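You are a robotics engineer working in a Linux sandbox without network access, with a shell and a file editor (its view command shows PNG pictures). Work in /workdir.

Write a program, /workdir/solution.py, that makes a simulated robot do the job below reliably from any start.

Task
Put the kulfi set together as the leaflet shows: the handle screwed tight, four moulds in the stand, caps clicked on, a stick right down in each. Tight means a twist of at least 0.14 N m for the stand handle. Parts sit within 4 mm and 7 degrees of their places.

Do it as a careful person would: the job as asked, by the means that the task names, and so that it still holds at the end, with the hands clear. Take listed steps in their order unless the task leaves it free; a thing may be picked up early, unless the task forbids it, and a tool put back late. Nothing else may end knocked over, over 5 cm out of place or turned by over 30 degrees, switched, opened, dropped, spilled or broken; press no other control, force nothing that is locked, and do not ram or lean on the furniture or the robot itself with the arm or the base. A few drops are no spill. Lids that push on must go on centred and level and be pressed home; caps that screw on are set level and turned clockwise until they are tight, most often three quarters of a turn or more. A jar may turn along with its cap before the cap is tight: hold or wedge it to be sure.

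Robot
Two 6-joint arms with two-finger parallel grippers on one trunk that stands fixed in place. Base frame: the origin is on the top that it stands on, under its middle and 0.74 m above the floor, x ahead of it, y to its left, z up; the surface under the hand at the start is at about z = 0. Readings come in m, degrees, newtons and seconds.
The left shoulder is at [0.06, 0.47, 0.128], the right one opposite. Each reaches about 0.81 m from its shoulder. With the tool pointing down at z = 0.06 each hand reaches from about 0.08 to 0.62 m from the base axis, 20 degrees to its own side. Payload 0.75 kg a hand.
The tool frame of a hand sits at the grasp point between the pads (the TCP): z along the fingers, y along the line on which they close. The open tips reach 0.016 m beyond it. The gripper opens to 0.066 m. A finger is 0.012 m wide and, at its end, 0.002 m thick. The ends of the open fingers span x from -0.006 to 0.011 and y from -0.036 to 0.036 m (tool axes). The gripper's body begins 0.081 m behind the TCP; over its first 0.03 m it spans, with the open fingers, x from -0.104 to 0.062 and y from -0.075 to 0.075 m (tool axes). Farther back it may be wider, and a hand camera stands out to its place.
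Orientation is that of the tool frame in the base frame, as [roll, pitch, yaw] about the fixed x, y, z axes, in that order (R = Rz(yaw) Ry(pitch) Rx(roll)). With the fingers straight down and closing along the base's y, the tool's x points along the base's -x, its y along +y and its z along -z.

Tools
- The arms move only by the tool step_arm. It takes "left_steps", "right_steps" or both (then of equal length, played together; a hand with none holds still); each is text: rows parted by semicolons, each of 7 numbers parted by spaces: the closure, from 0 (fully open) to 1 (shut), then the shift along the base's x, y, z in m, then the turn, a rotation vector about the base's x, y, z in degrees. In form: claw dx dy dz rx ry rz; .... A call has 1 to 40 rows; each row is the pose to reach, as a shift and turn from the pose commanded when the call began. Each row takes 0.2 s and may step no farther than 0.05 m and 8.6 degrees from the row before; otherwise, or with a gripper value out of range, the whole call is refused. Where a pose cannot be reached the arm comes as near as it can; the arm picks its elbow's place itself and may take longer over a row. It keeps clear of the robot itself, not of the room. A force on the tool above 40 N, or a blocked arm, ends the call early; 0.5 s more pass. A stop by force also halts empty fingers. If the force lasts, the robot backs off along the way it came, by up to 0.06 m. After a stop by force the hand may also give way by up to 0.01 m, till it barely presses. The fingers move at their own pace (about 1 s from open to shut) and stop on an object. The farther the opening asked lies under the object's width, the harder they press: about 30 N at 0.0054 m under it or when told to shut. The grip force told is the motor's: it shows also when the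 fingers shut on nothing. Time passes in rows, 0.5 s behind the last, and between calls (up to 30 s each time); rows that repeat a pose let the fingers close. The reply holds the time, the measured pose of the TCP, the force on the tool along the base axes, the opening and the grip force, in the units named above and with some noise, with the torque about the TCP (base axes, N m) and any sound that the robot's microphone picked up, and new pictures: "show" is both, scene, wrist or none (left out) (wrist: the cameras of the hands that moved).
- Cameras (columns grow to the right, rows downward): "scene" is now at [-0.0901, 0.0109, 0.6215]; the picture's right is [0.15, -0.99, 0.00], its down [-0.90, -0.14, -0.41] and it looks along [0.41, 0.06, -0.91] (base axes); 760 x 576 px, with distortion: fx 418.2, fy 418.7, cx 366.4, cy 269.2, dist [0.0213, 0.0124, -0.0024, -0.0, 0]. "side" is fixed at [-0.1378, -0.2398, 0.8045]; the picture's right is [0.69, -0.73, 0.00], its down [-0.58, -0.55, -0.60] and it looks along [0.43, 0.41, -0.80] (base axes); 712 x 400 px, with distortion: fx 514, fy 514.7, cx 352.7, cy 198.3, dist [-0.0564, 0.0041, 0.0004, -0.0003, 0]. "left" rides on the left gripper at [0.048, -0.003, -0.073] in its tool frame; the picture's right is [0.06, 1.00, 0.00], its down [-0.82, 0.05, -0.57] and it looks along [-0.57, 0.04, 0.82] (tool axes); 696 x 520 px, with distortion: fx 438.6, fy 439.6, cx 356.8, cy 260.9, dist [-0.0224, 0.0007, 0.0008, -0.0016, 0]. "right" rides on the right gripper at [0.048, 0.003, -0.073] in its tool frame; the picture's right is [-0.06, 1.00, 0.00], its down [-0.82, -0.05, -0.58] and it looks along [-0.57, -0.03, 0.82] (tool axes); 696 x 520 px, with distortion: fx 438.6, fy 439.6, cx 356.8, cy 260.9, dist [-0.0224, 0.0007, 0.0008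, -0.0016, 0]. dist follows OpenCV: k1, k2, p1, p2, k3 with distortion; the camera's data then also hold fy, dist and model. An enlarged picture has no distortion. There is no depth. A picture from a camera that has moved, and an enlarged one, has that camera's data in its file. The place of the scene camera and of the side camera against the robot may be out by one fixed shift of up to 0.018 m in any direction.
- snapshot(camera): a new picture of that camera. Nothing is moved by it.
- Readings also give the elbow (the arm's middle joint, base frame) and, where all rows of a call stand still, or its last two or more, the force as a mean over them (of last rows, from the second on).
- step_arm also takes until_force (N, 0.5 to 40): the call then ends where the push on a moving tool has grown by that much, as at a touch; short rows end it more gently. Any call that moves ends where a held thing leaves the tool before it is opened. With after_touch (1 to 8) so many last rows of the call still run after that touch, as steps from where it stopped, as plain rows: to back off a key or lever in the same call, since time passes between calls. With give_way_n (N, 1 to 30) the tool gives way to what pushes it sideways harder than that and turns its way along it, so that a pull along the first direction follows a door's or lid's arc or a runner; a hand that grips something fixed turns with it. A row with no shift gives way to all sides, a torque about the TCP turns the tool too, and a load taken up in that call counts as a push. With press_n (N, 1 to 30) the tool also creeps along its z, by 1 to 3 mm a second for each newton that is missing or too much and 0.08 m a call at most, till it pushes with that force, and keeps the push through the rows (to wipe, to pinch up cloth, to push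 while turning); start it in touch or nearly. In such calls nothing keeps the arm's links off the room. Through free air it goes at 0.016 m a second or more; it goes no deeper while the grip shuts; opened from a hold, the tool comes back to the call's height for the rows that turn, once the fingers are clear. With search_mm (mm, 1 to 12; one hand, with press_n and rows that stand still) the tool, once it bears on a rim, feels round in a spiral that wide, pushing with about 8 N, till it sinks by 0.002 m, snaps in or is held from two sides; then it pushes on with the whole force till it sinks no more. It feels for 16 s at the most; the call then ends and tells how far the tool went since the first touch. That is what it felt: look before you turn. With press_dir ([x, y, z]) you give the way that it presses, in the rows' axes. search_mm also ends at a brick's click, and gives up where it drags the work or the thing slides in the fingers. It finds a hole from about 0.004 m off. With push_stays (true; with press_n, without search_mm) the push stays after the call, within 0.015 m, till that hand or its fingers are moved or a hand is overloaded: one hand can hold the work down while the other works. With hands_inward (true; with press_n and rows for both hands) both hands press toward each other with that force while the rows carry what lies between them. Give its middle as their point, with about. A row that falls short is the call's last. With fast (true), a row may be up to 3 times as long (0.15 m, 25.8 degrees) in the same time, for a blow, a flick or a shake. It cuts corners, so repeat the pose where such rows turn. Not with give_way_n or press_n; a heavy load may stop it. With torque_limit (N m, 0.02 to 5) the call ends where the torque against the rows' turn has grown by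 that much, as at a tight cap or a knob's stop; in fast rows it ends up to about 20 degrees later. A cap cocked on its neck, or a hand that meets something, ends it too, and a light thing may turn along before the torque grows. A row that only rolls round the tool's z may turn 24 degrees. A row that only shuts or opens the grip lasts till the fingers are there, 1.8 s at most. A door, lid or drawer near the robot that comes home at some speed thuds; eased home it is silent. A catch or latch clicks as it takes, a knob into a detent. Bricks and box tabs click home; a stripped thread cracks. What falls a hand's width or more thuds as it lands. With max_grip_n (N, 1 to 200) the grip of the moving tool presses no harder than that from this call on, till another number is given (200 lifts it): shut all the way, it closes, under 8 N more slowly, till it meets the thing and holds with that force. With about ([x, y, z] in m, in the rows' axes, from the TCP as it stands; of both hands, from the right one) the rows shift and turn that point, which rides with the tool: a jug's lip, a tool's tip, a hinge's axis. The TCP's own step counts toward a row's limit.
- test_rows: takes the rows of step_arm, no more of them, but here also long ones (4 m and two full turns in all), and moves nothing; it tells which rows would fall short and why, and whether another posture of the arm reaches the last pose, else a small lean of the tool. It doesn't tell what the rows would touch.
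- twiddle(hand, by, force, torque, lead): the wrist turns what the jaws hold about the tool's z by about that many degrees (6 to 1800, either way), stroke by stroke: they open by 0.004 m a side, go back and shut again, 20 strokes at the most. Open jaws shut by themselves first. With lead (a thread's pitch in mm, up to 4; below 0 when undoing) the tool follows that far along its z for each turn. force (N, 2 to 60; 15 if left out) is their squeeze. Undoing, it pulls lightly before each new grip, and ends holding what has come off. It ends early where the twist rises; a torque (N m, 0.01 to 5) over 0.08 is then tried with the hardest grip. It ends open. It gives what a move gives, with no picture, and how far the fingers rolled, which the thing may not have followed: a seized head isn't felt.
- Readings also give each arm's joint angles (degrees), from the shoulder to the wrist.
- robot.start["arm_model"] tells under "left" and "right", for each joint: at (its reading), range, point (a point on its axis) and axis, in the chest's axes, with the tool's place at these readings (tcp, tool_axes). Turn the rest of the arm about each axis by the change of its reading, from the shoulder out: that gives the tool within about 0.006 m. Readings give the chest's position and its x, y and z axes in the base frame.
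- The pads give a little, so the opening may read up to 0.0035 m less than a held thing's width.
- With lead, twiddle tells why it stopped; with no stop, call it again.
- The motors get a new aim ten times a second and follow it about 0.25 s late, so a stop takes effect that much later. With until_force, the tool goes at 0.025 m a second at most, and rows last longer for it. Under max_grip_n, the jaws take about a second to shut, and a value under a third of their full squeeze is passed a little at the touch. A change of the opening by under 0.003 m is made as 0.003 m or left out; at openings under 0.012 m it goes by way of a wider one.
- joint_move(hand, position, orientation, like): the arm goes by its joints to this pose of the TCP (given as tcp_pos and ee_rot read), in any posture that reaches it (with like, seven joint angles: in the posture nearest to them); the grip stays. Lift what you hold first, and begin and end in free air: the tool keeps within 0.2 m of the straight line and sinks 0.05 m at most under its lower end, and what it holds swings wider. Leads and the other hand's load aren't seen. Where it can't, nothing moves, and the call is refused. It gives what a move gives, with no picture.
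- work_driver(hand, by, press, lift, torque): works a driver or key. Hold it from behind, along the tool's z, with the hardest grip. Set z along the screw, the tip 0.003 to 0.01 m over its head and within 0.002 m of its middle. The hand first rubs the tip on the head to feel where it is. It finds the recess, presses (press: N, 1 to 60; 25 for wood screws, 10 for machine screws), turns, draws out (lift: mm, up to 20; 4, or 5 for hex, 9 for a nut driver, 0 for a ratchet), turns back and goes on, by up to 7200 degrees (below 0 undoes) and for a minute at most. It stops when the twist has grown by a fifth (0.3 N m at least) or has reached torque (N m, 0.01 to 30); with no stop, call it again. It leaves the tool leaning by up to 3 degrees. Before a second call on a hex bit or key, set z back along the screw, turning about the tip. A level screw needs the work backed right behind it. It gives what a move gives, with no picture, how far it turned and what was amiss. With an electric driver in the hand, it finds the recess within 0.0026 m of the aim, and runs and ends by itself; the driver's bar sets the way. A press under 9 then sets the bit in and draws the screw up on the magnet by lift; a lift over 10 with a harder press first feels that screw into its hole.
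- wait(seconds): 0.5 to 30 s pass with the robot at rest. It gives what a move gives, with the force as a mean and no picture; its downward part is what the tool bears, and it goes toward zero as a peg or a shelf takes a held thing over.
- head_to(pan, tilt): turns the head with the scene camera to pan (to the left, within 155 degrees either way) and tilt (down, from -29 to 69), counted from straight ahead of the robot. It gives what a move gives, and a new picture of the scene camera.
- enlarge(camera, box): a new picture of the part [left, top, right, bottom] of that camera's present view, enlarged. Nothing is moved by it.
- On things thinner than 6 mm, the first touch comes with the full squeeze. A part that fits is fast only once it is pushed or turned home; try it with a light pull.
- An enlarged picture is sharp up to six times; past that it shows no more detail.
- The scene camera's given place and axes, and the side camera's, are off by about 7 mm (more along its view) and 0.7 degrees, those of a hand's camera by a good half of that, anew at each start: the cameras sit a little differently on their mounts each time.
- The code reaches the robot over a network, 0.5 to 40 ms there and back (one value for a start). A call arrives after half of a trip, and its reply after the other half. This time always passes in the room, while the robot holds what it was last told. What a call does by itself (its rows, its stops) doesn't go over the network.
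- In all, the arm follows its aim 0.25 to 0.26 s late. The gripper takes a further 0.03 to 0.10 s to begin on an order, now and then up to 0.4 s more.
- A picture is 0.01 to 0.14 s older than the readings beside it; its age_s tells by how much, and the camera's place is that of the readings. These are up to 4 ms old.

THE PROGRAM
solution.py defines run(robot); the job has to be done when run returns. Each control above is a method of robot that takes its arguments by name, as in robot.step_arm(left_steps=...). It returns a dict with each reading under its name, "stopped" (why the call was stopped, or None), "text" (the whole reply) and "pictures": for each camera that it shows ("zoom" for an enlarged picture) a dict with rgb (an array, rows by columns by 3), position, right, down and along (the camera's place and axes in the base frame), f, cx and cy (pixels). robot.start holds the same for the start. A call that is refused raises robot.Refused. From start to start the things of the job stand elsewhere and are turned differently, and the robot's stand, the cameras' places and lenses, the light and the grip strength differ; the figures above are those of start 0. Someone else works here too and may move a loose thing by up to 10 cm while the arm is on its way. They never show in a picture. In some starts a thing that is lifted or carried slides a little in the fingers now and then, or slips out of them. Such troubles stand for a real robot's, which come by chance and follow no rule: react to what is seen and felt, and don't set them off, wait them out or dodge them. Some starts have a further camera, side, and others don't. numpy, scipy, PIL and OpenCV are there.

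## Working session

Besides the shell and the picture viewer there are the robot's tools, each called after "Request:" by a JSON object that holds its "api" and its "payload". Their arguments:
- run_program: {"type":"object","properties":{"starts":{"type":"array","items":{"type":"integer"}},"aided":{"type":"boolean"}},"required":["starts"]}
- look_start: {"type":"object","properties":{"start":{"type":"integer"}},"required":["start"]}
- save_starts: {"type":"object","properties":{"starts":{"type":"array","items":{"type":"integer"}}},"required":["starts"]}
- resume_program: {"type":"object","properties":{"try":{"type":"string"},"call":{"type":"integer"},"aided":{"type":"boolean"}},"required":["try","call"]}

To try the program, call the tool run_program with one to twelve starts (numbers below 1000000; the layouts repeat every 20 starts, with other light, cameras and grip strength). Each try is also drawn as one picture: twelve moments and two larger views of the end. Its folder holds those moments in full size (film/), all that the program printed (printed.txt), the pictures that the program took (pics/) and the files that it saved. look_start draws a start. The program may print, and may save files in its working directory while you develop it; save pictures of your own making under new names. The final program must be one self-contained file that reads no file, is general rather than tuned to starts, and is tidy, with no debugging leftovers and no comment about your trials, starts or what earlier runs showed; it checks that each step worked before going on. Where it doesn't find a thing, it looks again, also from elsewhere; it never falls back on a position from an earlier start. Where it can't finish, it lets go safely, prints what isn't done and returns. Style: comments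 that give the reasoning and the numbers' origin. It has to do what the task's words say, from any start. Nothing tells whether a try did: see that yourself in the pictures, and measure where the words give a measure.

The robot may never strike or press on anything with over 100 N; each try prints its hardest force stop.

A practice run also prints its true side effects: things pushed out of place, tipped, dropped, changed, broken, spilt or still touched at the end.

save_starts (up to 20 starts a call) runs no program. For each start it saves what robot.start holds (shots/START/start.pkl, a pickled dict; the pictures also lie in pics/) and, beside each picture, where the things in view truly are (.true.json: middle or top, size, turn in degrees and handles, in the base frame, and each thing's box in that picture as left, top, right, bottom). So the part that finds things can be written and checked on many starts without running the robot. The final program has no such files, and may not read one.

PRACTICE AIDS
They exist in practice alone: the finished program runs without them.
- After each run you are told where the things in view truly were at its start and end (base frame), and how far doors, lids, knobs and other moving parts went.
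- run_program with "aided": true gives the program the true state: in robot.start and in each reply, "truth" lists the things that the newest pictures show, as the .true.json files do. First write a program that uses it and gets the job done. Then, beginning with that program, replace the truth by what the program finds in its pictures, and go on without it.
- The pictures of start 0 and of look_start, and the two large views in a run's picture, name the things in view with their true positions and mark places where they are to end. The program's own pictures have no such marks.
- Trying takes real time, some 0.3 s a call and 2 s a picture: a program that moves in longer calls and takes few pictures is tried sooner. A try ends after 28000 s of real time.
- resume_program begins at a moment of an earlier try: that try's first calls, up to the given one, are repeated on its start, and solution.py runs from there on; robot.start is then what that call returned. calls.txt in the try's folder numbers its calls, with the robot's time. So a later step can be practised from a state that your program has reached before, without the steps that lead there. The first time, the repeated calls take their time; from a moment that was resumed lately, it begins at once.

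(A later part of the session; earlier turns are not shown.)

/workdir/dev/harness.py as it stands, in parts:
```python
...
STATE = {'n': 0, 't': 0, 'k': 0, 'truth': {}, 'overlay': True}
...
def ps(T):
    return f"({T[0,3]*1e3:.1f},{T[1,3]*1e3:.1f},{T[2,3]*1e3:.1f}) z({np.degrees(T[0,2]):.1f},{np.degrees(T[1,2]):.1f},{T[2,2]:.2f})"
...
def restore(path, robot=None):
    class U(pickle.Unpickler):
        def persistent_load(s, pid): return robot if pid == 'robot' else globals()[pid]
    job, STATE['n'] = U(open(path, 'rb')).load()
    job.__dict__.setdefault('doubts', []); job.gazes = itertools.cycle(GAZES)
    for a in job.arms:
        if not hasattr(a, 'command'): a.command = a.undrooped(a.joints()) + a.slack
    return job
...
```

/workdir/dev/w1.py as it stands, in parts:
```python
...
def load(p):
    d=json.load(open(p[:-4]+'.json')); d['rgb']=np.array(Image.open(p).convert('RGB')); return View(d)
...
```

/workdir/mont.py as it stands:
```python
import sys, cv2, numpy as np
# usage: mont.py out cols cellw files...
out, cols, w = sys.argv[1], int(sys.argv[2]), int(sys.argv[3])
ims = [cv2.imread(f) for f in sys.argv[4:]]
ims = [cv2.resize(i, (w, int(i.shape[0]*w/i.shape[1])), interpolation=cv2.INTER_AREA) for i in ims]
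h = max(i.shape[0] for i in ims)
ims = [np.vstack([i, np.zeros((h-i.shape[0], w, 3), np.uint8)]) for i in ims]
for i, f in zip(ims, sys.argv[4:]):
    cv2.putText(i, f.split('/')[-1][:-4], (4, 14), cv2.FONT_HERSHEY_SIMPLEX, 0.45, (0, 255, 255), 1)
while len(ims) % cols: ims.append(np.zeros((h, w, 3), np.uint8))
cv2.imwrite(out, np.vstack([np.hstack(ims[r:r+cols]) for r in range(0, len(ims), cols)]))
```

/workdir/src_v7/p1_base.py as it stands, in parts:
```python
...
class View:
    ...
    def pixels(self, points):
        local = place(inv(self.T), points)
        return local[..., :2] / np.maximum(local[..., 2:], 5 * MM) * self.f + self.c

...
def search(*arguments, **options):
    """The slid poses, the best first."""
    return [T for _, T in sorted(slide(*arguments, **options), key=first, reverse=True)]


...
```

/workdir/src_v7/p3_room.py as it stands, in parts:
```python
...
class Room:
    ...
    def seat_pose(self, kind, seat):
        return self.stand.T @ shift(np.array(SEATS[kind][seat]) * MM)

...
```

```bash
cd /workdir && cut -c1-220 runs/039_start402/log.txt | head -150; ls runs/039_start402/ov | head -80; cat dev/harness.py
```

```text
[505 832s] ranked leaflet 0.81/654 (518.2,-143.2,7.2) z(28.3,0.6,0.87)
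[505 832s] seek leaflet (518.2,-143.2,7.2) z(28.3,0.6,0.87) None 
[505 832s] ranked cap tray 0.78/584 (362.2,-264.9,-1.1) z(0.1,-0.3,1.00)
[505 832s] seek cap tray (362.2,-264.9,-1.1) z(0.1,-0.3,1.00) None 
[505 832s] ranked mould tray 0.78/432 (366.1,186.7,-2.3) z(-0.1,0.7,1.00)
[505 832s] seek mould tray (366.1,186.7,-2.3) z(-0.1,0.7,1.00) None 
[505 832s] ranked stand 0.76/1095 (356.8,-49.8,1.5) z(-0.4,-0.1,1.00)
[505 832s] seated mould 0 0.42 [-0.7  0.  -1.1]mm [ 0.9  0.3 -0.1]deg
[505 832s] ranked mould 0.59/58 (397.7,-33.7,2.6) z(-1.8,1.8,1.00) 0.53/71 (378.2,223.0,30.1) z(57.3,-1.8,-0.01) 0.49/83 (254.3,146.2,30.7) z(57.2,-2.3,-0.00) 0.45/72 (383.8,144.8,29.3) z(57.3,-0.4,-0.00) 0.44/84 (255.0,
[505 832s] ranked mould 0.61/78 (546.0,-112.1,8.5) z(-32.0,-10.7,0.81) 0.60/76 (546.8,-119.7,8.5) z(-33.0,-5.8,0.81) 0.58/72 (500.1,-67.7,11.0) z(-17.6,-54.1,0.12) 0.58/71 (495.1,-67.1,11.1) z(-13.5,-55.2,0.13) 0.57/72 (
[505 832s] ranked cap 0.34/88 (463.9,-247.3,5.7) z(-2.6,1.2,1.00) 0.35/108 (268.8,-191.0,5.0) z(-2.3,1.3,1.00) 0.29/99 (330.0,-249.9,4.7) z(-1.9,1.3,1.00) 0.27/97 (386.7,-187.7,4.2) z(-2.1,1.3,1.00)
[505 832s] ranked cap 0.69/75 (499.3,0.6,19.4) z(47.0,0.9,0.57) 0.59/82 (475.0,-29.3,10.6) z(-24.7,1.2,0.90) 0.56/81 (474.6,-28.3,10.2) z(-22.5,-9.1,0.91) 0.54/72 (467.0,-28.2,23.7) z(25.1,0.3,-0.90) 0.54/75 (474.2,-31.8
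[505 832s] rejected cap (499.3,0.6,19.4) z(47.0,0.9,0.57)
[505 832s] seek cap (475.0,-29.3,10.6) z(-24.7,1.2,0.90) None stray
[505 832s] ranked stick 0.79/60 (265.8,-328.5,4.0) z(-0.1,-0.1,1.00) 0.78/60 (266.2,-328.8,3.9) z(-0.2,-0.0,1.00) 0.78/59 (311.4,-329.6,4.1) z(-0.8,-1.0,1.00) 0.78/59 (311.3,-329.3,4.2) z(-0.9,-1.2,1.00) 0.79/57 (402.2,-
[505 832s] seek stick (265.8,-328.5,4.0) z(-0.1,-0.1,1.00) None 
[505 832s] seek stick (311.4,-329.6,4.1) z(-0.8,-1.0,1.00) None 
[505 832s] seek stick (402.2,-330.4,3.4) z(-0.4,0.1,1.00) None 
[505 832s] seek stick (353.5,-327.3,3.9) z(-0.7,-0.9,1.00) None 
[506 832s] vs truth stand[2, 1, 0] mould[3, 0, 0] stick[1, 1, -1] mould[-60, 35, 0] stick[1, 1, 0] mould[3, 2, 0] stick[0, 2, -1] mould[3, 1, 0] stick[2, 0, -1] cap[3, 2, 0] cap[-56, 29, -4] cap[3, 1, 0] cap[3, 0, 0] han
[506 832s] checkpoint 506
[512 853s] examined cap 0.53 (475.0,-29.3,10.6) z(-24.7,1.2,0.90) (407.9,-36.5,67.4) z(32.0,10.7,-0.81) [ 0.4141 -0.0345  0.0585]
[513 853s] truth [('stand', [355, -51, 32], 0, -119.0), ('mould', [341, -1, 48], 0, 165.0), ('stick', [265, -330, 72], 0, -90.0), ('mould', [404, -36, 48], 0, 159.0), ('stick', [309, -332, 72], 1, -90.0), ('mould', [305,
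[513 853s] TROUBLE what looked like a cap is none
[514 853s] truth [('stand', [355, -51, 32], 0, -119.0), ('mould', [341, -1, 48], 0, 165.0), ('stick', [265, -330, 72], 0, -90.0), ('mould', [404, -36, 48], 0, 159.0), ('stick', [309, -332, 72], 1, -90.0), ('mould', [305,
[522 863s] ranked leaflet 0.81/654 (518.1,-143.1,7.2) z(28.3,0.6,0.87)
[522 863s] seek leaflet (518.1,-143.1,7.2) z(28.3,0.6,0.87) None 
[522 863s] ranked cap tray 0.78/584 (362.2,-265.0,-1.2) z(0.1,-0.2,1.00)
[522 863s] seek cap tray (362.2,-265.0,-1.2) z(0.1,-0.2,1.00) None 
[522 863s] ranked mould tray 0.79/432 (366.1,186.7,-2.2) z(-0.1,0.7,1.00)
[522 863s] seek mould tray (366.1,186.7,-2.2) z(-0.1,0.7,1.00) None 
[522 863s] ranked stand 0.76/1088 (356.8,-49.8,1.6) z(-0.4,-0.1,1.00)
[522 863s] ranked mould 0.52/61 (399.0,-32.3,3.2) z(-2.7,1.0,1.00) 0.50/71 (379.0,223.6,30.2) z(57.2,-2.3,-0.01) 0.46/72 (383.6,144.9,29.3) z(57.3,-0.3,-0.00) 0.45/83 (255.0,146.5,30.1) z(57.3,-1.8,0.01) 0.43/84 (254.9,2
[522 863s] ranked mould 0.69/75 (547.2,-120.0,8.3) z(-32.9,-6.3,0.81) 0.67/78 (546.2,-114.2,8.3) z(-32.1,-10.0,0.81) 0.60/72 (500.4,-68.4,11.3) z(-18.0,-54.0,0.11) 0.60/72 (495.6,-67.4,12.1) z(-13.8,-55.3,0.11) 0.58/72 (
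[522 863s] rejected mould (547.2,-120.0,8.3) z(-32.9,-6.3,0.81)
[522 863s] rejected mould (546.2,-114.2,8.3) z(-32.1,-10.0,0.81)
[522 863s] ranked cap 0.60/81 (474.3,-29.5,10.3) z(-25.0,1.5,0.90) 0.33/88 (463.7,-246.6,5.2) z(-2.7,0.7,1.00) 0.35/108 (273.6,-191.8,4.2) z(-2.6,1.2,1.00) 0.32/97 (387.7,-187.2,4.3) z(-2.4,0.5,1.00) 0.24/99 (329.6,-249.
[522 863s] ranked cap 0.71/75 (498.9,1.0,19.6) z(47.1,1.0,0.57) 0.68/81 (474.3,-29.5,10.3) z(-25.0,1.5,0.90) 0.59/81 (474.3,-29.5,10.8) z(-24.6,1.4,0.90) 0.58/82 (474.0,-28.3,10.4) z(-22.5,-8.6,0.91) 0.55/75 (474.3,-31.9
[522 863s] rejected cap (498.9,1.0,19.6) z(47.1,1.0,0.57)
[522 863s] rejected cap (474.3,-29.5,10.3) z(-25.0,1.5,0.90)
[522 863s] rejected cap (474.3,-29.5,10.8) z(-24.6,1.4,0.90)
[522 863s] rejected cap (474.0,-28.3,10.4) z(-22.5,-8.6,0.91)
[522 863s] ranked stick 0.78/61 (264.2,-326.9,4.9) z(0.3,-0.5,1.00) 0.77/61 (264.7,-327.5,4.6) z(0.2,-0.3,1.00) 0.78/59 (311.3,-329.3,4.2) z(-0.9,-1.2,1.00) 0.78/59 (311.4,-329.5,4.1) z(-0.9,-1.1,1.00) 0.78/57 (401.3,-32
[522 863s] seek stick (264.2,-326.9,4.9) z(0.3,-0.5,1.00) None 
[522 863s] seek stick (311.3,-329.3,4.2) z(-0.9,-1.2,1.00) None 
[522 863s] seek stick (401.3,-329.7,3.8) z(-0.2,-0.0,1.00) None 
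[522 863s] seek stick (353.5,-327.3,3.9) z(-0.7,-0.9,1.00) None 
[523 863s] vs truth stand[2, 1, 0] mould[3, 0, 0] stick[0, 3, 0] mould[-60, 35, 0] stick[1, 1, 0] mould[3, 2, 0] stick[0, 2, -1] mould[3, 1, 0] stick[1, 0, -1] cap[3, 2, 0] cap[-56, 29, -4] cap[3, 1, 0] cap[3, 0, 0] hand
[523 863s] checkpoint 523
[526 877s] ranked mould 0.49/162 (404.5,-41.9,5.8) z(-0.6,-0.9,1.00) 0.00/0 (256.5,147.3,30.0) z(57.3,-0.4,-0.00) 0.00/0 (257.1,227.2,30.0) z(57.3,-0.4,-0.00) 0.00/0 (384.5,146.3,30.0) z(57.3,-0.4,-0.00) 0.00/0 (385.1,22
[526 877s] ranked mould 0.54/173 (408.9,-36.6,13.9) z(-4.0,10.6,0.98) 0.36/31 (458.9,-415.7,10.7) z(56.8,-1.3,0.12) 0.35/31 (459.1,-420.4,9.7) z(56.4,6.4,0.13) 0.31/28 (533.4,-275.2,7.5) z(-18.6,-27.3,0.82) 0.26/27 (531.
[531 892s] ranked mould 0.51/91 (405.8,-35.9,5.6) z(-1.2,-1.4,1.00) 0.57/41 (258.4,141.2,29.7) z(57.3,1.6,0.01) 0.56/20 (374.3,136.6,30.1) z(56.9,7.1,-0.00) 0.37/23 (253.6,220.6,29.4) z(57.3,0.2,0.00) 0.37/34 (393.7,250.
[531 892s] ranked mould 0.60/93 (396.0,-47.2,11.6) z(7.8,9.8,0.98) 0.74/17 (98.5,361.9,12.8) z(39.1,41.4,0.11) 0.73/17 (93.4,365.0,11.7) z(42.8,37.4,0.13) 0.53/36 (107.8,359.0,13.7) z(34.1,-37.1,0.48) 0.58/22 (174.4,435.
[534 900s] ranked mould 0.65/107 (407.8,-36.6,3.7) z(-0.4,0.6,1.00) 0.68/26 (258.8,144.1,29.8) z(57.2,-3.2,0.00) 0.49/31 (377.8,150.6,30.1) z(57.3,-0.2,0.00) 0.00/0 (257.1,227.2,30.0) z(57.3,-0.4,-0.00) 0.00/0 (385.1,226
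[534 900s] ranked mould 0.73/107 (407.8,-36.6,3.7) z(-0.4,0.6,1.00) 0.61/106 (415.3,-53.8,12.2) z(-10.2,21.3,0.91) 0.76/26 (258.8,144.1,29.8) z(57.2,-3.2,0.00) 0.45/109 (457.0,-52.3,8.1) z(-25.6,20.0,0.82) 0.38/71 (457.5
[534 900s] seek mould (407.8,-36.6,3.7) z(-0.4,0.6,1.00) 0 
[580 1001s] TROUBLE a mould is nowhere to be seen
[581 1001s] truth [('stand', [355, -51, 32], 0, -119.0), ('mould', [341, -1, 48], 0, 165.0), ('stick', [265, -330, 72], 0, -90.0), ('mould', [404, -36, 48], 0, 159.0), ('stick', [309, -332, 72], 1, -90.0), ('mould', [305
[589 1007s] ranked leaflet 0.81/654 (518.2,-143.1,7.2) z(28.3,0.6,0.87)
[589 1007s] seek leaflet (518.2,-143.1,7.2) z(28.3,0.6,0.87) None 
[589 1007s] ranked cap tray 0.78/583 (363.4,-266.0,-3.0) z(-0.1,-0.2,1.00)
[589 1007s] seek cap tray (363.4,-266.0,-3.0) z(-0.1,-0.2,1.00) None 
[589 1007s] ranked mould tray 0.78/432 (366.0,186.7,-2.2) z(-0.0,0.8,1.00)
[589 1007s] seek mould tray (366.0,186.7,-2.2) z(-0.0,0.8,1.00) None 
[589 1007s] ranked stand 0.75/1096 (356.8,-49.8,1.5) z(-0.4,-0.1,1.00)
[589 1007s] seated mould 0 0.46 [-1.   0.4 -2. ]mm [ 1.3  0.1 -0.1]deg
[589 1007s] ranked mould 0.58/58 (397.4,-33.9,2.4) z(-1.6,1.9,1.00) 0.51/71 (378.8,223.4,30.3) z(57.3,-1.9,-0.01) 0.46/83 (254.3,147.2,30.2) z(57.2,-2.5,-0.01) 0.43/84 (255.1,221.8,30.5) z(57.3,-1.0,0.01) 0.42/72 (383.8,
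[589 1007s] ranked mould 0.63/93 (527.4,-24.3,12.4) z(-21.1,45.4,0.48) 0.59/96 (516.5,-143.5,12.9) z(4.8,-49.8,0.49) 0.72/50 (580.2,-335.6,76.5) z(-38.9,11.0,-0.71) 0.58/93 (540.0,-356.1,10.9) z(-11.6,47.8,0.51) 0.57/99 
[589 1007s] seek mould (527.4,-24.3,12.4) z(-21.1,45.4,0.48) None stray
[589 1007s] ranked cap 0.35/88 (463.7,-245.7,5.6) z(-2.4,0.6,1.00) 0.34/108 (273.6,-191.9,5.0) z(-2.5,1.7,1.00) 0.28/97 (389.0,-188.6,4.1) z(-1.9,0.7,1.00) 0.27/99 (331.3,-254.0,4.3) z(-2.0,1.7,1.00)
[589 1007s] ranked cap 0.59/82 (474.6,-29.4,10.7) z(-24.8,1.3,0.90) 0.58/81 (474.4,-28.2,10.3) z(-22.8,-8.6,0.91) 0.55/74 (473.9,-31.7,11.0) z(-22.2,10.4,0.90) 0.53/71 (467.2,-28.4,23.7) z(25.3,0.4,-0.90) 0.67/17 (454.3,
[589 1007s] seek cap (474.6,-29.4,10.7) z(-24.8,1.3,0.90) None stray
[589 1007s] ranked stick 0.80/60 (265.8,-328.5,4.0) z(-0.1,-0.1,1.00) 0.79/60 (266.2,-328.8,3.9) z(-0.2,0.0,1.00) 0.78/59 (311.2,-329.2,4.2) z(-0.8,-1.2,1.00) 0.78/59 (311.4,-329.5,4.1) z(-0.9,-1.1,1.00) 0.79/57 (401.3,-
[589 1007s] seek stick (265.8,-328.5,4.0) z(-0.1,-0.1,1.00) None 
[589 1007s] seek stick (311.2,-329.2,4.2) z(-0.8,-1.2,1.00) None 
[589 1007s] seek stick (401.3,-329.8,3.8) z(-0.2,0.0,1.00) None 
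[589 1007s] seek stick (353.5,-327.3,3.9) z(-0.7,-0.9,1.00) None 
[590 1007s] vs truth stand[2, 1, -1] mould[3, 0, 0] stick[1, 1, -1] mould[-60, 35, 0] stick[1, 1, 0] mould[3, 2, 0] stick[0, 2, -1] mould[3, 1, 0] stick[1, 0, -1] cap[3, 2, 0] cap[-56, 29, -4] cap[3, 1, 0] cap[3, 0, 0] h
[590 1007s] checkpoint 590
[596 1025s] examined mould 0.73 (527.4,-24.3,12.4) z(-21.1,45.4,0.48) (532.0,-67.3,23.8) z(7.6,56.7,0.06) [ 0.5379 -0.0238  0.0266]
[597 1025s] truth [('stand', [355, -51, 32], 0, -119.0), ('mould', [341, -1, 48], 0, 165.0), ('stick', [265, -330, 72], 0, -90.0), ('mould', [404, -36, 48], 0, 159.0), ('stick', [309, -332, 72], 1, -90.0), ('mould', [305
[597 1025s] checkpoint 597
[605 1051s] examined cap 0.46 (474.6,-29.4,10.7) z(-24.8,1.3,0.90) (417.3,-28.0,81.0) z(47.0,-1.4,-0.57) [ 0.4263 -0.0283  0.0747]
[606 1051s] truth [('stand', [355, -51, 32], 0, -119.0), ('mould', [341, -1, 48], 0, 165.0), ('stick', [265, -330, 72], 0, -90.0), ('mould', [404, -36, 48], 0, 159.0), ('stick', [309, -332, 72], 1, -90.0), ('mould', [305
[606 1051s] TROUBLE what looked like a cap is none
[607 1051s] truth [('stand', [355, -51, 32], 0, -119.0), ('mould', [341, -1, 48], 0, 165.0), ('stick', [265, -330, 72], 0, -90.0), ('mould', [404, -36, 48], 0, 159.0), ('stick', [309, -332, 72], 1, -90.0), ('mould', [305
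[615 1062s] ranked leaflet 0.81/654 (518.1,-143.1,7.2) z(28.3,0.6,0.87)
[615 1062s] seek leaflet (518.1,-143.1,7.2) z(28.3,0.6,0.87) None 
[615 1062s] ranked cap tray 0.78/584 (362.3,-265.0,-1.2) z(0.1,-0.2,1.00)
[615 1062s] seek cap tray (362.3,-265.0,-1.2) z(0.1,-0.2,1.00) None 
[615 1062s] ranked mould tray 0.78/432 (366.0,186.7,-2.1) z(-0.0,0.7,1.00)
[615 1062s] seek mould tray (366.0,186.7,-2.1) z(-0.0,0.7,1.00) None 
[615 1062s] ranked stand 0.75/1087 (356.9,-49.8,1.4) z(-0.4,-0.1,1.00)
[615 1062s] ranked mould 0.60/59 (397.4,-33.6,2.1) z(-1.4,1.6,1.00) 0.53/71 (378.6,223.8,30.3) z(57.2,-2.2,-0.01) 0.45/72 (383.8,144.7,29.2) z(57.3,-0.0,0.00) 0.00/0 (532.0,-67.3,23.8) z(7.6,56.7,0.06) 0.45/83 (255.4,147
[615 1062s] ranked mould 0.60/96 (516.4,-143.6,12.6) z(5.5,-49.7,0.49) 0.73/50 (580.1,-335.3,76.5) z(-38.8,10.7,-0.71) 0.58/99 (532.3,-357.4,11.8) z(-6.8,48.7,0.51) 0.58/94 (540.0,-356.6,11.2) z(-11.5,48.0,0.51) 0.57/74 
[615 1062s] seek mould (580.1,-335.3,76.5) z(-38.8,10.7,-0.71) None stray
[615 1062s] ranked cap 0.59/83 (474.2,-29.5,10.6) z(-25.2,1.5,0.90) 0.35/109 (273.8,-191.3,4.5) z(-2.4,2.2,1.00) 0.32/88 (460.0,-248.5,4.5) z(-1.4,1.2,1.00) 0.29/97 (385.7,-187.5,3.7) z(-1.7,0.4,1.00) 0.26/99 (329.2,-253
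[615 1062s] ranked cap 0.67/83 (474.2,-29.5,10.6) z(-25.2,1.5,0.90) 0.69/71 (499.6,1.1,19.7) z(46.7,-0.9,0.58) 0.58/81 (474.4,-29.5,10.8) z(-24.6,1.0,0.90) 0.56/80 (474.5,-28.3,10.3) z(-22.4,-9.4,0.91) 0.55/74 (474.2,-31
[615 1062s] rejected cap (474.2,-29.5,10.6) z(-25.2,1.5,0.90)
[615 1062s] seek cap (499.6,1.1,19.7) z(46.7,-0.9,0.58) None stray
[615 1062s] ranked stick 0.79/60 (265.9,-328.5,3.9) z(-0.1,-0.1,1.00) 0.78/60 (311.1,-329.1,4.2) z(-0.7,-1.3,1.00) 0.78/59 (311.2,-329.2,4.2) z(-0.8,-1.3,1.00) 0.78/60 (266.2,-328.8,3.8) z(-0.2,0.0,1.00) 0.79/57 (402.2,-
[615 1062s] seek stick (265.9,-328.5,3.9) z(-0.1,-0.1,1.00) None 
[615 1062s] seek stick (311.1,-329.1,4.2) z(-0.7,-1.3,1.00) None 
[615 1062s] seek stick (402.2,-330.4,3.4) z(-0.4,0.1,1.00) None 
[615 1062s] seek stick (353.5,-327.3,3.9) z(-0.7,-0.9,1.00) None 
[616 1062s] vs truth stand[2, 1, 0] mould[3, 0, 0] stick[1, 1, -1] mould[-60, 35, 0] stick[1, 1, 0] mould[3, 2, 0] stick[0, 2, -1] mould[3, 1, 0] stick[2, 0, -1] cap[3, 2, 0] cap[-56, 29, -4] cap[3, 1, 0] cap[3, 0, 0] ha
[616 1062s] checkpoint 616
[622 1085s] examined mould 0.68 (580.1,-335.3,76.5) z(-38.8,10.7,-0.71) (592.1,-337.7,64.3) z(-44.1,10.8,-0.61) [ 0.5582 -0.3295  0.0375]
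[623 1085s] truth [('stand', [355, -51, 32], 0, -119.0), ('mould', [341, -1, 48], 0, 165.0), ('stick', [265, -330, 72], 0, -90.0), ('mould', [404, -36, 48], 0, 159.0), ('stick', [309, -332, 72], 1, -90.0), ('mould', [305
[623 1085s] TROUBLE what looked like a mould is none
[624 1085s] truth [('stand', [355, -51, 32], 0, -119.0), ('mould', [341, -1, 48], 0, 165.0), ('stick', [265, -330, 72], 0, -90.0), ('mould', [404, -36, 48], 0, 159.0), ('stick', [309, -332, 72], 1, -90.0), ('mould', [305
0526_001a_mould_0.jpg
0526_002a_mould_0.jpg
0526_003a_mould_0.jpg
0526_004a_mould_0.jpg
0526_005a_mould_0.jpg
0526_006a_mould_0.jpg
0526_007a_mould_0.jpg
0526_008a_mould_0.jpg
0526_009a_mould_43.jpg
0526_010a_mould_49.jpg
0526_011a_mould_46.jpg
0526_012a_mould_53.jpg
0526_013a_mould_47.jpg
0526_014a_mould_45.jpg
0526_015a_mould_45.jpg
0526_016a_mould_35.jpg
0526_017a_mould_28.jpg
0526_018a_mould_24.jpg
0526_019a_mould_21.jpg
0526_020a_mould_21.jpg
0526_021a_mould_31.jpg
0526_022a_mould_25.jpg
0526_023a_mould_24.jpg
0526_024a_mould_26.jpg
0526_025a_mould_35.jpg
0526_026a_mould_25.jpg
0526_027a_mould_21.jpg
0531_028a_mould_56.jpg
0531_029a_mould_56.jpg
0531_030a_mould_37.jpg
0531_031a_mould_37.jpg
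0531_032a_mould_47.jpg
0531_033a_mould_55.jpg
0531_034a_mould_32.jpg
0531_035a_mould_36.jpg
0531_036a_mould_49.jpg
0531_037a_mould_50.jpg
0531_038a_mould_49.jpg
0531_039a_mould_59.jpg
0531_040a_mould_60.jpg
0531_041a_mould_57.jpg
0531_042a_mould_60.jpg
0531_043a_mould_54.jpg
0531_044a_mould_50.jpg
0531_045a_mould_52.jpg
0531_046a_mould_73.jpg
0531_047a_mould_0.jpg
0531_048a_mould_57.jpg
0531_049a_mould_51.jpg
0531_050a_mould_73.jpg
0531_051a_mould_57.jpg
0531_052a_mould_52.jpg
0531_053a_mould_40.jpg
0531_054a_mould_56.jpg
0531_055a_mould_0.jpg
0534_056a_mould_57.jpg
0534_057a_mould_67.jpg
0534_058a_mould_0.jpg
0534_059a_mould_0.jpg
0534_060a_mould_47.jpg
0534_061a_mould_48.jpg
0534_062a_mould_0.jpg
0534_063a_mould_0.jpg
0534_064a_mould_64.jpg
0534_065a_mould_65.jpg
0534_066a_mould_42.jpg
0534_067a_mould_61.jpg
0534_068a_mould_58.jpg
0534_069a_mould_53.jpg
0534_070a_mould_56.jpg
0534_071a_mould_32.jpg
0534_072a_mould_26.jpg
0534_073a_mould_14.jpg
0534_074a_mould_26.jpg
0534_075a_mould_25.jpg
0534_076a_mould_22.jpg
0534_077a_mould_23.jpg
0534_078a_mould_16.jpg
0534_079a_mould_44.jpg
0534_080a_mould_37.jpg
# development harness: loads src/p*.py into this module, adds logging, overlays and checkpoints
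import sys, os, glob, pickle, time, json, traceback
for _f in sorted(glob.glob('/workdir/src/p*.py')): exec(compile(open(_f).read(), _f, 'exec'), globals())
np.set_printoptions(suppress=True, linewidth=200, precision=4)
STATE = {'n': 0, 't': 0, 'k': 0, 'truth': {}, 'overlay': True}
LOG = open('log.txt', 'w') if 'runs' in os.getcwd() or os.environ.get('DEVLOG') else open(os.devnull, 'w')
def note(*a):
    print(f"[{STATE['n']} {STATE['t']:.0f}s]", *a, file=LOG, flush=True)
def ps(T):
    return f"({T[0,3]*1e3:.1f},{T[1,3]*1e3:.1f},{T[2,3]*1e3:.1f}) z({np.degrees(T[0,2]):.1f},{np.degrees(T[1,2]):.1f},{T[2,2]:.2f})"
def gs(A, B):
    g = gap(A, B); return f"{(g[:3]*1e3).round(1)}mm {np.degrees(g[3:]).round(1)}deg"
class Rec:
    def __init__(s, robot): s.r = robot; s.start = robot.start; s.Refused = robot.Refused; s.calls = open('detail.txt', 'w'); s.all = open('all.pkl', 'wb')
    def __getattr__(s, name):
        def call(**k):
            r = getattr(s.r, name)(**k); STATE['n'] += 1; STATE['t'] = r.get('time_s', STATE['t'])
            if r.get('truth'): STATE['truth'] = r['truth']
            pickle.dump((name, k, {a: b for a, b in r.items() if a != 'pictures'}), s.all); s.all.flush()
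            side = k.get('hand') or ('left' if 'left_steps' in k else 'right' if 'right_steps' in k else None)
            kk = {a: (b.count(';') + 1 if a.endswith('_steps') else b) for a, b in k.items()}
            extra = [l for l in r.get('text', '').split('\n') if l and not l.startswith(('left_', 'right_', 'time_s', 'chest', 'head pan')) and 'joints allow' not in l]
            print(STATE['n'], STATE['t'], name, kk, r.get('stopped') or '', *([r[side + x] for x in ('_tcp_pos', '_contact_force', '_ft_torque', '_gripper_width')] if side and 'left_tcp_pos' in r else []), extra if name not in ('snapshot', 'enlarge') else '', file=s.calls, flush=True)
            return r
        return call
def draw(view, items, name=None, crop=True):
    im = np.clip(view.rgb, 0, 255).astype(np.uint8)[..., ::-1].copy(); im[view.masked > 0] //= 2
    for shape, T, colour in items:
        for u, v in view.outline(shape, T)[1]: cv2.circle(im, (int(u * 4), int(v * 4)), 3, colour, -1, cv2.LINE_AA, 2)
    if name: os.makedirs('ov', exist_ok=True); cv2.imwrite(f'ov/{name}.jpg', im)
    return im
_fit = fit
def fit(views, shape, T, trust, expected=None, others=(), *a, **k):
    result = _fit(views, shape, T, trust, expected, others, *a, **k); R, share, _ = result
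    if STATE['overlay'] and max(v.size[0] for v in views) < 1000:
        kind = next((n for n, s in SHAPES.items() if s is shape), 'wires'); STATE['k'] += 1
        for i, v in enumerate(views): draw(v, [(shape, T if expected is None else expected, (255, 0, 0)), (shape, R, (0, 255, 0))], f"{STATE['n']:04d}_{STATE['k']:03d}{'abc'[i]}_{kind}_{int(share*100)}")
    return result
class _P(pickle.Pickler):
    def persistent_id(s, o):
        if isinstance(o, Rec): return 'robot'
        if isinstance(o, (Turned, Wires)): return next((n for n, v in globals().items() if v is o), None)
def _vstate(v): return {**v.__dict__, 'maps': {}, 'rgb': v.rgb.clip(0, 255).astype(np.uint8)}
def _vset(v, d): v.__dict__.update(d); v.rgb = v.rgb.astype(np.float32)
View.__getstate__, View.__setstate__ = _vstate, _vset
def checkpoint(job, name):
    if job.earlier is not None and job.earlier.dtype != np.uint8: job.earlier = job.earlier.clip(0, 255).round().astype(np.uint8)
    gazes, job.gazes = job.gazes, None
    with open(f'ck_{name}.pkl', 'wb') as f: _P(f).dump((job, STATE['n']))
    job.gazes = gazes
    note('checkpoint', name)
def restore(path, robot=None):
    class U(pickle.Unpickler):
        def persistent_load(s, pid): return robot if pid == 'robot' else globals()[pid]
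    job, STATE['n'] = U(open(path, 'rb')).load()
    job.__dict__.setdefault('doubts', []); job.gazes = itertools.cycle(GAZES)
    for a in job.arms:
        if not hasattr(a, 'command'): a.command = a.undrooped(a.joints()) + a.slack
    return job
def true_parts(things):
    out = []
    for t in things:
        kind = {'kulfi stand': 'stand', 'kulfi mould': 'mould', 'mould cap': 'cap', 'kulfi stick': 'stick', 'stand handle': 'handle'}.get(t['name'])
        if not kind: continue
        R = rot(t['yaw'] * DEG * Z) @ rot((-90 * DEG if t['tilt'] > 60 else 0) * X)
        out.append(Part(kind, pose(R, t['centre']) @ shift(-SHAPES[kind].middle)))
    return out

_pano = Head.panorama
def _panorama(self):
    v = _pano(self); n = STATE['n']
    cv2.imwrite(f'pano{n}.png', np.clip(v.rgb[..., ::-1], 0, 255).astype(np.uint8)); pickle.dump((v.f, v.c, v.T), open(f'pano{n}.pkl', 'wb'))
    return v
Head.panorama = _panorama
def compare(c):
    c.link.call('snapshot', camera='scene'); pickle.dump(STATE['truth'], open(f"truth{STATE['n']}.pkl", 'wb'))
    out = []
    for t in true_parts(STATE['truth']):
        P = c.room.all(t.kind)
        d = min(([round(x * 1e3) for x in p.centre() - t.centre()] for p in P), key=np.linalg.norm) if P else None
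        out.append(f'{t.kind}{d}')
    note('vs truth', ' '.join(out), {k: len(c.room.all(k)) for k in COUNTS})

def extra(r): return [l for l in r.get('text', '').split('\n') if l and not l.startswith(('left_', 'right_', 'time_s', 'chest', 'head pan')) and 'joints allow' not in l]
def zoom(c, point, r, name):
    v = c.head_view(point, r); draw(v, [], f"{STATE['n']:04d}_{name}"); return v

def tell_truth(c):
    c.link.call('snapshot', camera='scene')
    note('truth', [(t['name'].split()[-1], [round(x * 1e3) for x in t['centre']], t.get('tilt'), t.get('yaw')) for t in STATE['truth'] if 'cloth' not in t['name']], [a.opening() for a in c.arms])

def drill(job, kind, count, seed, deaf=False):
    """lets parts of this kind fall on their way"""
    rng = np.random.default_rng(seed); left = [count, deaf, False]
    _travel, _carry, _call = Arm.travel, Hands.carry, Link.call
    def fall(arm):
        left[0] -= 1; left[2] = False; note('DROP', kind, ps(arm.tool() @ arm.held.grip.in_hand))
        arm.jaws(min(OPEN, arm.held.grip.width + 8 * MM)); arm.jaws(0); raise Trouble('drill')
    def carry(s, arm, goal, hover):
        if arm.held.kind == kind and left[0] > 0 and rng.random() < 0.75:
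            if rng.random() < 0.3: fall(arm)
            left[2] = True
        _carry(s, arm, goal, hover)
    def travel(arm, corners, *a, **k):
        if not (left[2] and arm.held): return _travel(arm, corners, *a, **k)
        u = rng.uniform(0.05, 1) * len(corners); i = int(u); way = [arm.joints(), *corners]
        _travel(arm, [*corners[:i], way[i] + (u - i) * (way[i + 1] - way[i])]); fall(arm)
    def call(s, *a, **k):
        n = s.snaps; r = _call(s, *a, **k)
        if left[1] and s.snaps > n: s.snaps = n; left[1] = False; note('DEAF')
        return r
    Arm.travel, Hands.carry, Link.call = travel, carry, call

def shove(job, seed):
    """moves the stand by its handle now and then, without the program knowing"""
    rng = np.random.default_rng(seed); when = set(rng.choice(np.arange(1, 12), 3, replace=False).tolist()); _next = Job.next_step
    def next_step(s, kind):
        room = s.room; done = 12 - sum(s.left_to_do().values()); handle = room.on_seat('handle', 0)
        if done in when and handle and handle.fast and not any(a.held for a in s.arms):
            when.discard(done)
            for _ in range(300):
                off = np.r_[rng.uniform(-0.1, 0.1, 2), 0]; turn = rng.uniform(-30, 30) * DEG
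                way = np.concatenate([place(room.stand.T, STAND.skin) + t * off for t in (0.25, 0.5, 0.75, 1)])
                arms = [a for a in s.arms if s.reaches_knob(a, room.stand.T) and s.reaches_knob(a, shift(off) @ room.stand.T) and s.stance(a, handle.T, KNOB, 0, [handle])[0] < np.inf]
                if 0.03 < np.linalg.norm(off) < 0.1 and room.stand.T[0, 3] + off[0] > 0.2 and arms and room.distance(way, [room.stand, *room.seated()], table=False).min() > 6 * MM: break
            else: note('no shove'); return _next(s, kind)
            arm = arms[0]; old = room.stand.T; H = handle.T
            s.close_in(arm, s.approach(arm, handle, KNOB), KNOB, handle); T = arm.tool()
            for t in (1, -1, 0):
                goal = shift(off) @ turned_about(T[:3, 3], t * turn * Z) @ T
                if arm.solve(lifted(goal, 0.04)) is not None: break
            arm.glide(lifted(T, 6 * MM), 0.02); arm.glide(lifted(goal, 6 * MM), 0.03); arm.glide(goal, 0.02); arm.relax(); arm.jaws(KNOB.opening)
            arm.way_out = arm.tool() @ KNOB.back; s.withdraw(arm); handle.T = H
            room.move_stand(on_table(goal @ inv(T) @ old)); s.park(arm); room.move_stand(old)
            note('SHOVED', done, off.round(3), round(t * turn / DEG)); tell_truth(s)
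        return _next(s, kind)
    Job.next_step = next_step

def quiet():
    """logging without any call of its own"""
    global compare, tell_truth
    def tell_truth(c): note('truth', [(t['name'].split()[-1], [round(x * 1e3) for x in t['centre']], t.get('tilt'), t.get('yaw')) for t in STATE['truth'] if 'cloth' not in t['name']])
    compare = lambda c: None
```

```bash
cd /workdir && cat > /tmp/v.py <<'E'
import sys; sys.path.insert(0,'/workdir/dev')
from harness import *
STATE['overlay']=False
job=restore('/workdir/runs/039_start402/ck_506.pkl'); room=job.room
v=job.overview
c=v.pixels(np.array([0.38,-0.04,0.08])).astype(int); print(c, v.size)
im=np.clip(v.rgb,0,255).astype(np.uint8)[...,::-1]
crop=cv2.resize(im[c[1]-130:c[1]+130,c[0]-174:c[0]+174],(696,520),interpolation=cv2.INTER_CUBIC)
views,_,T=pickle.load(open('/workdir/runs/039_start402/views512.pkl','rb'))
ims=[crop]+[cv2.resize(np.clip(w.rgb,0,255).astype(np.uint8)[...,::-1],(696,520)) for w in views[1:]]
cv2.imwrite('/workdir/m.png',np.hstack(ims))
for p in room.parts: print(p.kind,ps(p.T),p.seat,p.fast)
print(ps(room.seat_pose('cap',0)))
E
python3 /tmp/v.py; grep -n "" runs/037_start402/printed.txt | head -30
```

```text
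[1095  514] [2128 1036]
handle (357.3,-50.0,54.0) z(-0.0,-0.0,1.00) 0 True
mould (343.8,-0.8,4.0) z(-0.0,-0.0,1.00) 1 False
mould (370.7,-99.2,4.0) z(-0.0,-0.0,1.00) 3 False
mould (308.1,-63.4,4.0) z(-0.0,-0.0,1.00) 2 False
cap (370.7,-99.2,82.0) z(-0.0,-0.0,1.00) 3 True
cap (308.1,-63.4,82.0) z(-0.0,-0.0,1.00) 2 True
cap (343.8,-0.8,82.0) z(-0.0,-0.0,1.00) 1 True
leaflet (518.2,-143.2,7.2) z(28.3,0.6,0.87) None False
cap tray (361.7,-264.5,-0.0) z(0.0,-0.0,1.00) None False
mould tray (364.8,186.4,-0.0) z(0.0,0.0,1.00) None False
stand (357.3,-50.0,0.0) z(-0.0,-0.0,1.00) None False
cap (475.0,-29.3,10.6) z(-24.7,1.2,0.90) None False
stick (265.8,-328.5,4.0) z(-0.1,-0.1,1.00) None False
stick (311.4,-329.6,4.1) z(-0.8,-1.0,1.00) None False
stick (402.2,-330.4,3.4) z(-0.4,0.1,1.00) None False
stick (353.5,-327.3,3.9) z(-0.7,-0.9,1.00) None False
(406.5,-36.6,82.0) z(-0.0,-0.0,1.00)
1:Looking again: the mould is not where it was.
2:Looking again: the cap is not where it was.
3:Looking again: what looked like a cap is none.
4:Looking again: what looked like a cap is none.
5:Looking again: what looked like a mould is none.
6:Looking again: what looked like a cap is none.
7:Looking again: what looked like a mould is none.
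8:Looking again: what looked like a mould is none.
9:Looking again: a mould is nowhere to be seen.
10:Looking again: what looked like a cap is none.
11:Looking again: what looked like a mould is none.
12:Looking again: what looked like a mould is none.
13:Not done: 1 x mould, 1 x cap, 4 x stick
```

View /workdir/m.png

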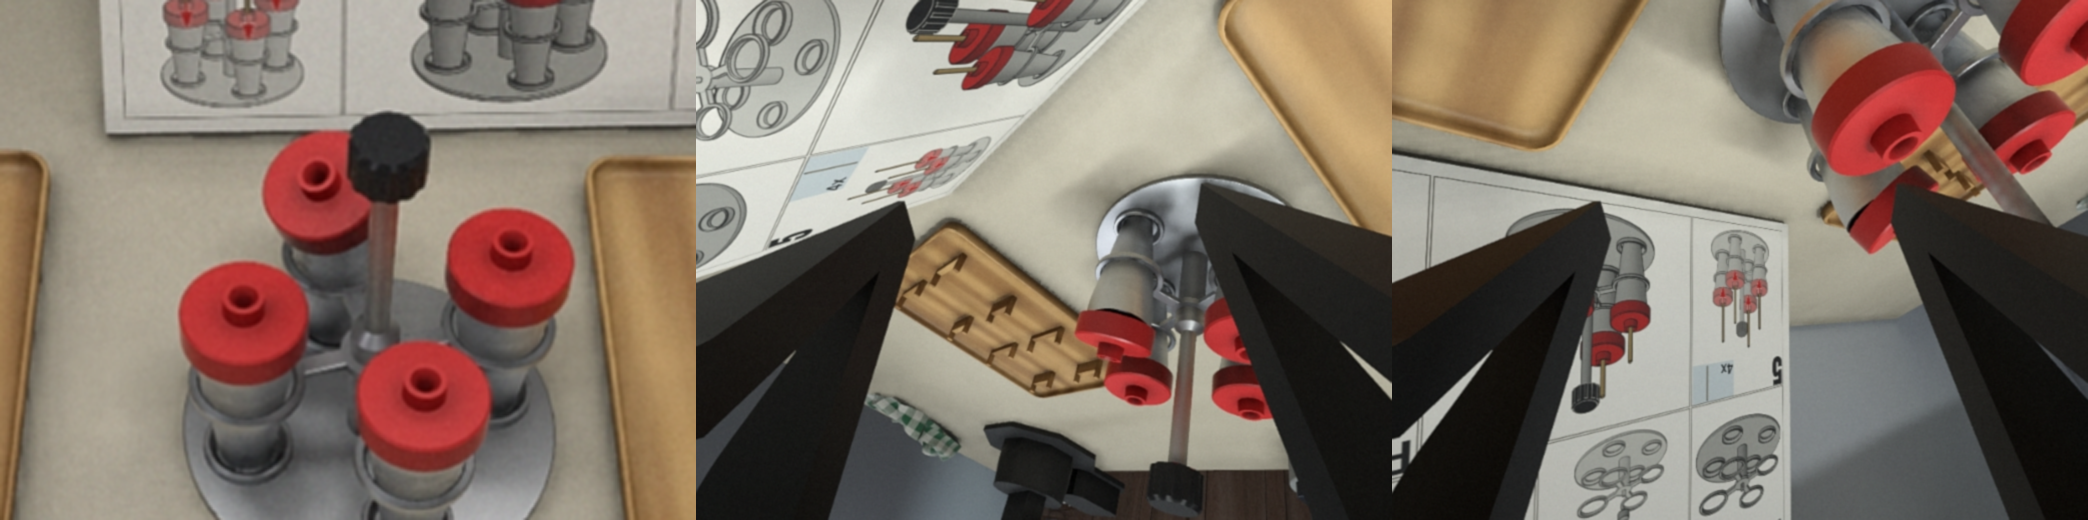

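```bash
cd /workdir && cat > /tmp/st.py <<'E'
import glob,re
rows=[]
for f in sorted(glob.glob('runs/*/log.txt')):
    L=open(f).read().split('\n'); kind=None; seat=None
    for i,l in enumerate(L):
        m=re.search(r'\] PLAN (\w+) (.*)',l)
        if m: kind=m.group(1); plan=m.group(2)
        if '] landed' in l and kind=='cap':
            v=[float(x) for x in re.findall(r'-?\d+\.?\d*',l.split('landed')[1])]
            rows.append((f,i,v,plan,L[i-4:i+6]))
import numpy as np
z=np.array([r[2][2] for r in rows]); print(len(z),np.histogram(z,[-9,0,1,2,3,3.5,4,5,6.7,9,20]))
for f,i,v,plan,ctx in rows:
    if v[2]>3.4 and int(f[5:8])>=15:
        print(f,plan[-40:]); print('\n'.join('    '+c[:130] for c in ctx if 'truth' not in c and 'ranked' not in c))
E
python3 /tmp/st.py | head -150
```

```text
32 (array([ 0,  0, 19,  9,  2,  0,  2,  0,  0,  0]), array([-9. ,  0. ,  1. ,  2. ,  3. ,  3.5,  4. ,  5. ,  6.7,  9. , 20. ]))
runs/036_start291/log.txt ,-250.5,4.0) z(-1.7,1.6,1.00) right 35 2
    [410 651s] in hand cap 0.77 [-0.7  0.   0. ]mm [ 0.1 -0.3 -0.1]deg 0.0459
    [412 657s] in hand cap 0.79 [ 0.8  0.  -0.1]mm [-0.1 -0.3  0.1]deg 0.0454
    [413 657s] sight mould 0.73 [ 0.8  0.4 -0. ]mm [-0.1 -0.   0. ]deg
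    [418 663s] down 3 [2.4 1.1 6. ]mm [ 0.2 -0.8  0.2]deg
    [420 665s] landed [-1.7 -0.   4.1]mm [ 0.5  0.8 -0.1]deg
    [423 669s] sight cap 0.74 [ 1.6 -0.3 -2.5]mm [-0.4 -0.3  0. ]deg
    [423 669s] placed [-0.3 -0.1  1.6]mm [  0.5   0.4 150.6]deg
    [423 669s] checkpoint 423
    [428 685s] sight cap 0.75 [-0.   0.2  1.5]mm [ 0.   0.1 -0. ]deg
    [430 687s] sight cap 0.72 [ 0.2 -0.1 -0. ]mm [ 0.  -0.2  0. ]deg
runs/038_start402/log.txt ,-194.8,4.0) z(-2.2,0.5,1.00) right 50 0
    [492 789s] in hand cap 0.82 [-1.3  0.1 -0.9]mm [ 0.  -0.1 -0. ]deg 0.0459
    [494 792s] in hand cap 0.81 [ 0.1  0.  -0.1]mm [-0.  0.  0.]deg 0.0459
    [495 792s] sight mould 0.82 [-1.6  0.4  0.4]mm [-0. -0.  0.]deg
    [499 797s] down 3 [0.6 0.2 1.5]mm [ 0.3 -0.2 -0.2]deg
    [501 799s] landed [ 1.3 -0.6  4.2]mm [ 0.  -0.5  0.1]deg
    [504 803s] sight cap 0.8 [-1.4  0.4 -2.7]mm [0.1 0.5 0. ]deg
    [504 803s] placed [ 0.1 -0.2  1.4]mm [ 0.1 -0.  10.6]deg
    [504 803s] checkpoint 504
    [509 817s] sight cap 0.78 [-1.2 -0.7  0.9]mm [-0.6 -0.1 -0. ]deg
    [511 818s] sight cap 0.79 [ 0.5  1.7 -0.6]mm [ 0.2  0.1 -0.1]deg
```

```bash
cd /workdir && sed -n 440,500p runs/037_start402/calls.txt | cut -c1-150; ls runs/037_start402/pics | grep png | awk 'NR>0' | tr '\n' ' ' | cut -c1-6000
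```

```text
440 733.1 s snapshot
441 740.0 s step_arm
442 740.1 s snapshot
443 740.1 s snapshot
444 742.0 s step_arm
445 743.3 s step_arm
446 744.5 s step_arm
447 745.4 s step_arm
448 746.7 s step_arm
449 748.8 s step_arm
450 748.8 s snapshot
451 751.2 s step_arm
452 758.6 s step_arm
453 759.3 s joint_move
454 764.9 s step_arm
455 764.9 s snapshot
456 766.4 s step_arm
457 766.4 s snapshot
458 767.7 s step_arm
459 768.6 s step_arm
460 769.5 s step_arm
461 770.9 s step_arm
462 771.8 s step_arm
463 772.9 s step_arm
464 774.0 s step_arm
465 775.1 s step_arm
466 776.0 s step_arm
467 777.8 s step_arm
468 779.9 s step_arm
469 785.6 s step_arm
470 786.3 s joint_move
471 791.1 s step_arm
472 791.1 s snapshot
473 793.0 s step_arm
474 793.0 s snapshot
475 794.4 s step_arm
476 795.4 s step_arm
477 796.3 s step_arm
478 797.6 s step_arm
479 798.5 s step_arm
480 799.4 s step_arm
481 800.9 s step_arm
482 802.7 s step_arm
483 802.7 s snapshot
484 812.0 s step_arm
485 814.3 s step_arm
486 814.3 s snapshot
487 814.4 s snapshot
488 816.1 s step_arm
489 817.1 s step_arm
490 818.6 s step_arm
491 819.7 s step_arm
492 820.7 s step_arm
493 822.0 s step_arm
494 824.4 s step_arm
495 824.4 s snapshot
496 830.4 s step_arm
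497 831.1 s joint_move
498 831.1 s enlarge
499 831.1 s enlarge
500 831.2 s enlarge
000_left.png 000_right.png 000_scene.png 000_side.png 007_scene.png 008_zoom.png 009_zoom.png 010_zoom.png 011_zoom.png 012_zoom.png 013_zoom.png 014_zoom.png 019_left.png 023_left.png 027_left.png 030_left.png 034_left.png 037_left.png 041_left.png 048_right.png 052_right.png 056_right.png 060_right.png 064_right.png 068_right.png 071_right.png 075_zoom.png 076_zoom.png 077_zoom.png 078_zoom.png 079_zoom.png 080_zoom.png 081_zoom.png 082_zoom.png 086_right.png 088_right.png 094_right.png 096_right.png 097_right.png 111_right.png 114_right.png 117_right.png 123_right.png 146_right.png 168_right.png 190_right.png 213_right.png 234_right.png 239_zoom.png 240_zoom.png 241_zoom.png 242_zoom.png 243_zoom.png 244_zoom.png 247_left.png 249_left.png 255_left.png 257_left.png 258_zoom.png 272_left.png 275_left.png 278_left.png 283_left.png 285_left.png 286_zoom.png 298_left.png 301_left.png 303_left.png 312_left.png 314_left.png 315_zoom.png 328_left.png 331_left.png 334_left.png 341_left.png 343_left.png 351_left.png 355_zoom.png 356_zoom.png 357_zoom.png 358_zoom.png 359_zoom.png 360_zoom.png 363_left.png 366_left.png 373_right.png 375_right.png 382_right.png 385_right.png 386_zoom.png 396_right.png 399_zoom.png 400_zoom.png 401_zoom.png 402_zoom.png 403_zoom.png 404_zoom.png 408_right.png 410_right.png 416_right.png 418_right.png 419_right.png 427_right.png 430_right.png 432_right.png 444_right.png 446_right.png 452_right.png 454_right.png 455_right.png 463_right.png 466_right.png 468_right.png 480_right.png 482_right.png 487_right.png 489_right.png 490_right.png 497_right.png 503_left.png 505_left.png 520_right.png 522_right.png 531_right.png 535_right.png 536_right.png 544_right.png 547_zoom.png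 548_zoom.png 549_zoom.png 550_zoom.png 551_zoom.png 552_zoom.png 555_right.png 558_right.png 562_zoom.png 563_zoom.png 564_zoom.png 565_zoom.png 566_zoom.png 567_zoom.png 570_right.png 573_right.png 576_zoom.png 577_zoom.png 578_zoom.png 579_zoom.png 580_zoom.png 581_zoom.png 585_right.png 588_right.png 591_zoom.png 592_zoom.png 593_zoom.png 594_zoom.png 595_zoom.png 596_zoom.png 599_right.png 602_right.png 606_zoom.png 607_zoom.png 608_zoom.png 609_zoom.png 610_zoom.png 611_zoom.png 614_left.png 619_right.png 622_right.png 627_right.png 630_right.png 634_zoom.png 635_zoom.png 636_zoom.png 637_zoom.png 638_zoom.png 639_zoom.png 642_left.png 648_right.png 651_right.png 655_right.png 658_zoom.png 659_zoom.png 660_zoom.png 661_zoom.png 662_zoom.png 663_zoom.png 666_left.png 672_right.png 675_right.png 678_right.png 683_left.png 686_left.png 691_right.png 694_right.png 698_right.png 701_right.png 706_left.png 711_right.png 716_left.png 719_left.png 722_left.png 725_zoom.png 726_zoom.png 727_zoom.png 728_zoom.png 729_zoom.png 730_zoom.png 734_right.png 737_right.png 742_left.png 746_left.png 749_zoom.png 750_zoom.png 751_zoom.png 752_zoom.png 753_zoom.png 754_zoom.png 757_right.png 760_right.png 764_zoom.png 765_zoom.png 766_zoom.png 767_zoom.png 768_zoom.png 769_zoom.png 772_left.png 775_left.png 
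```

```bash
cd /workdir && P=runs/037_start402/pics; python3 mont.py m.png 3 696 $P/535_right.png $P/536_right.png $P/544_right.png
```

```text
(no output)
```

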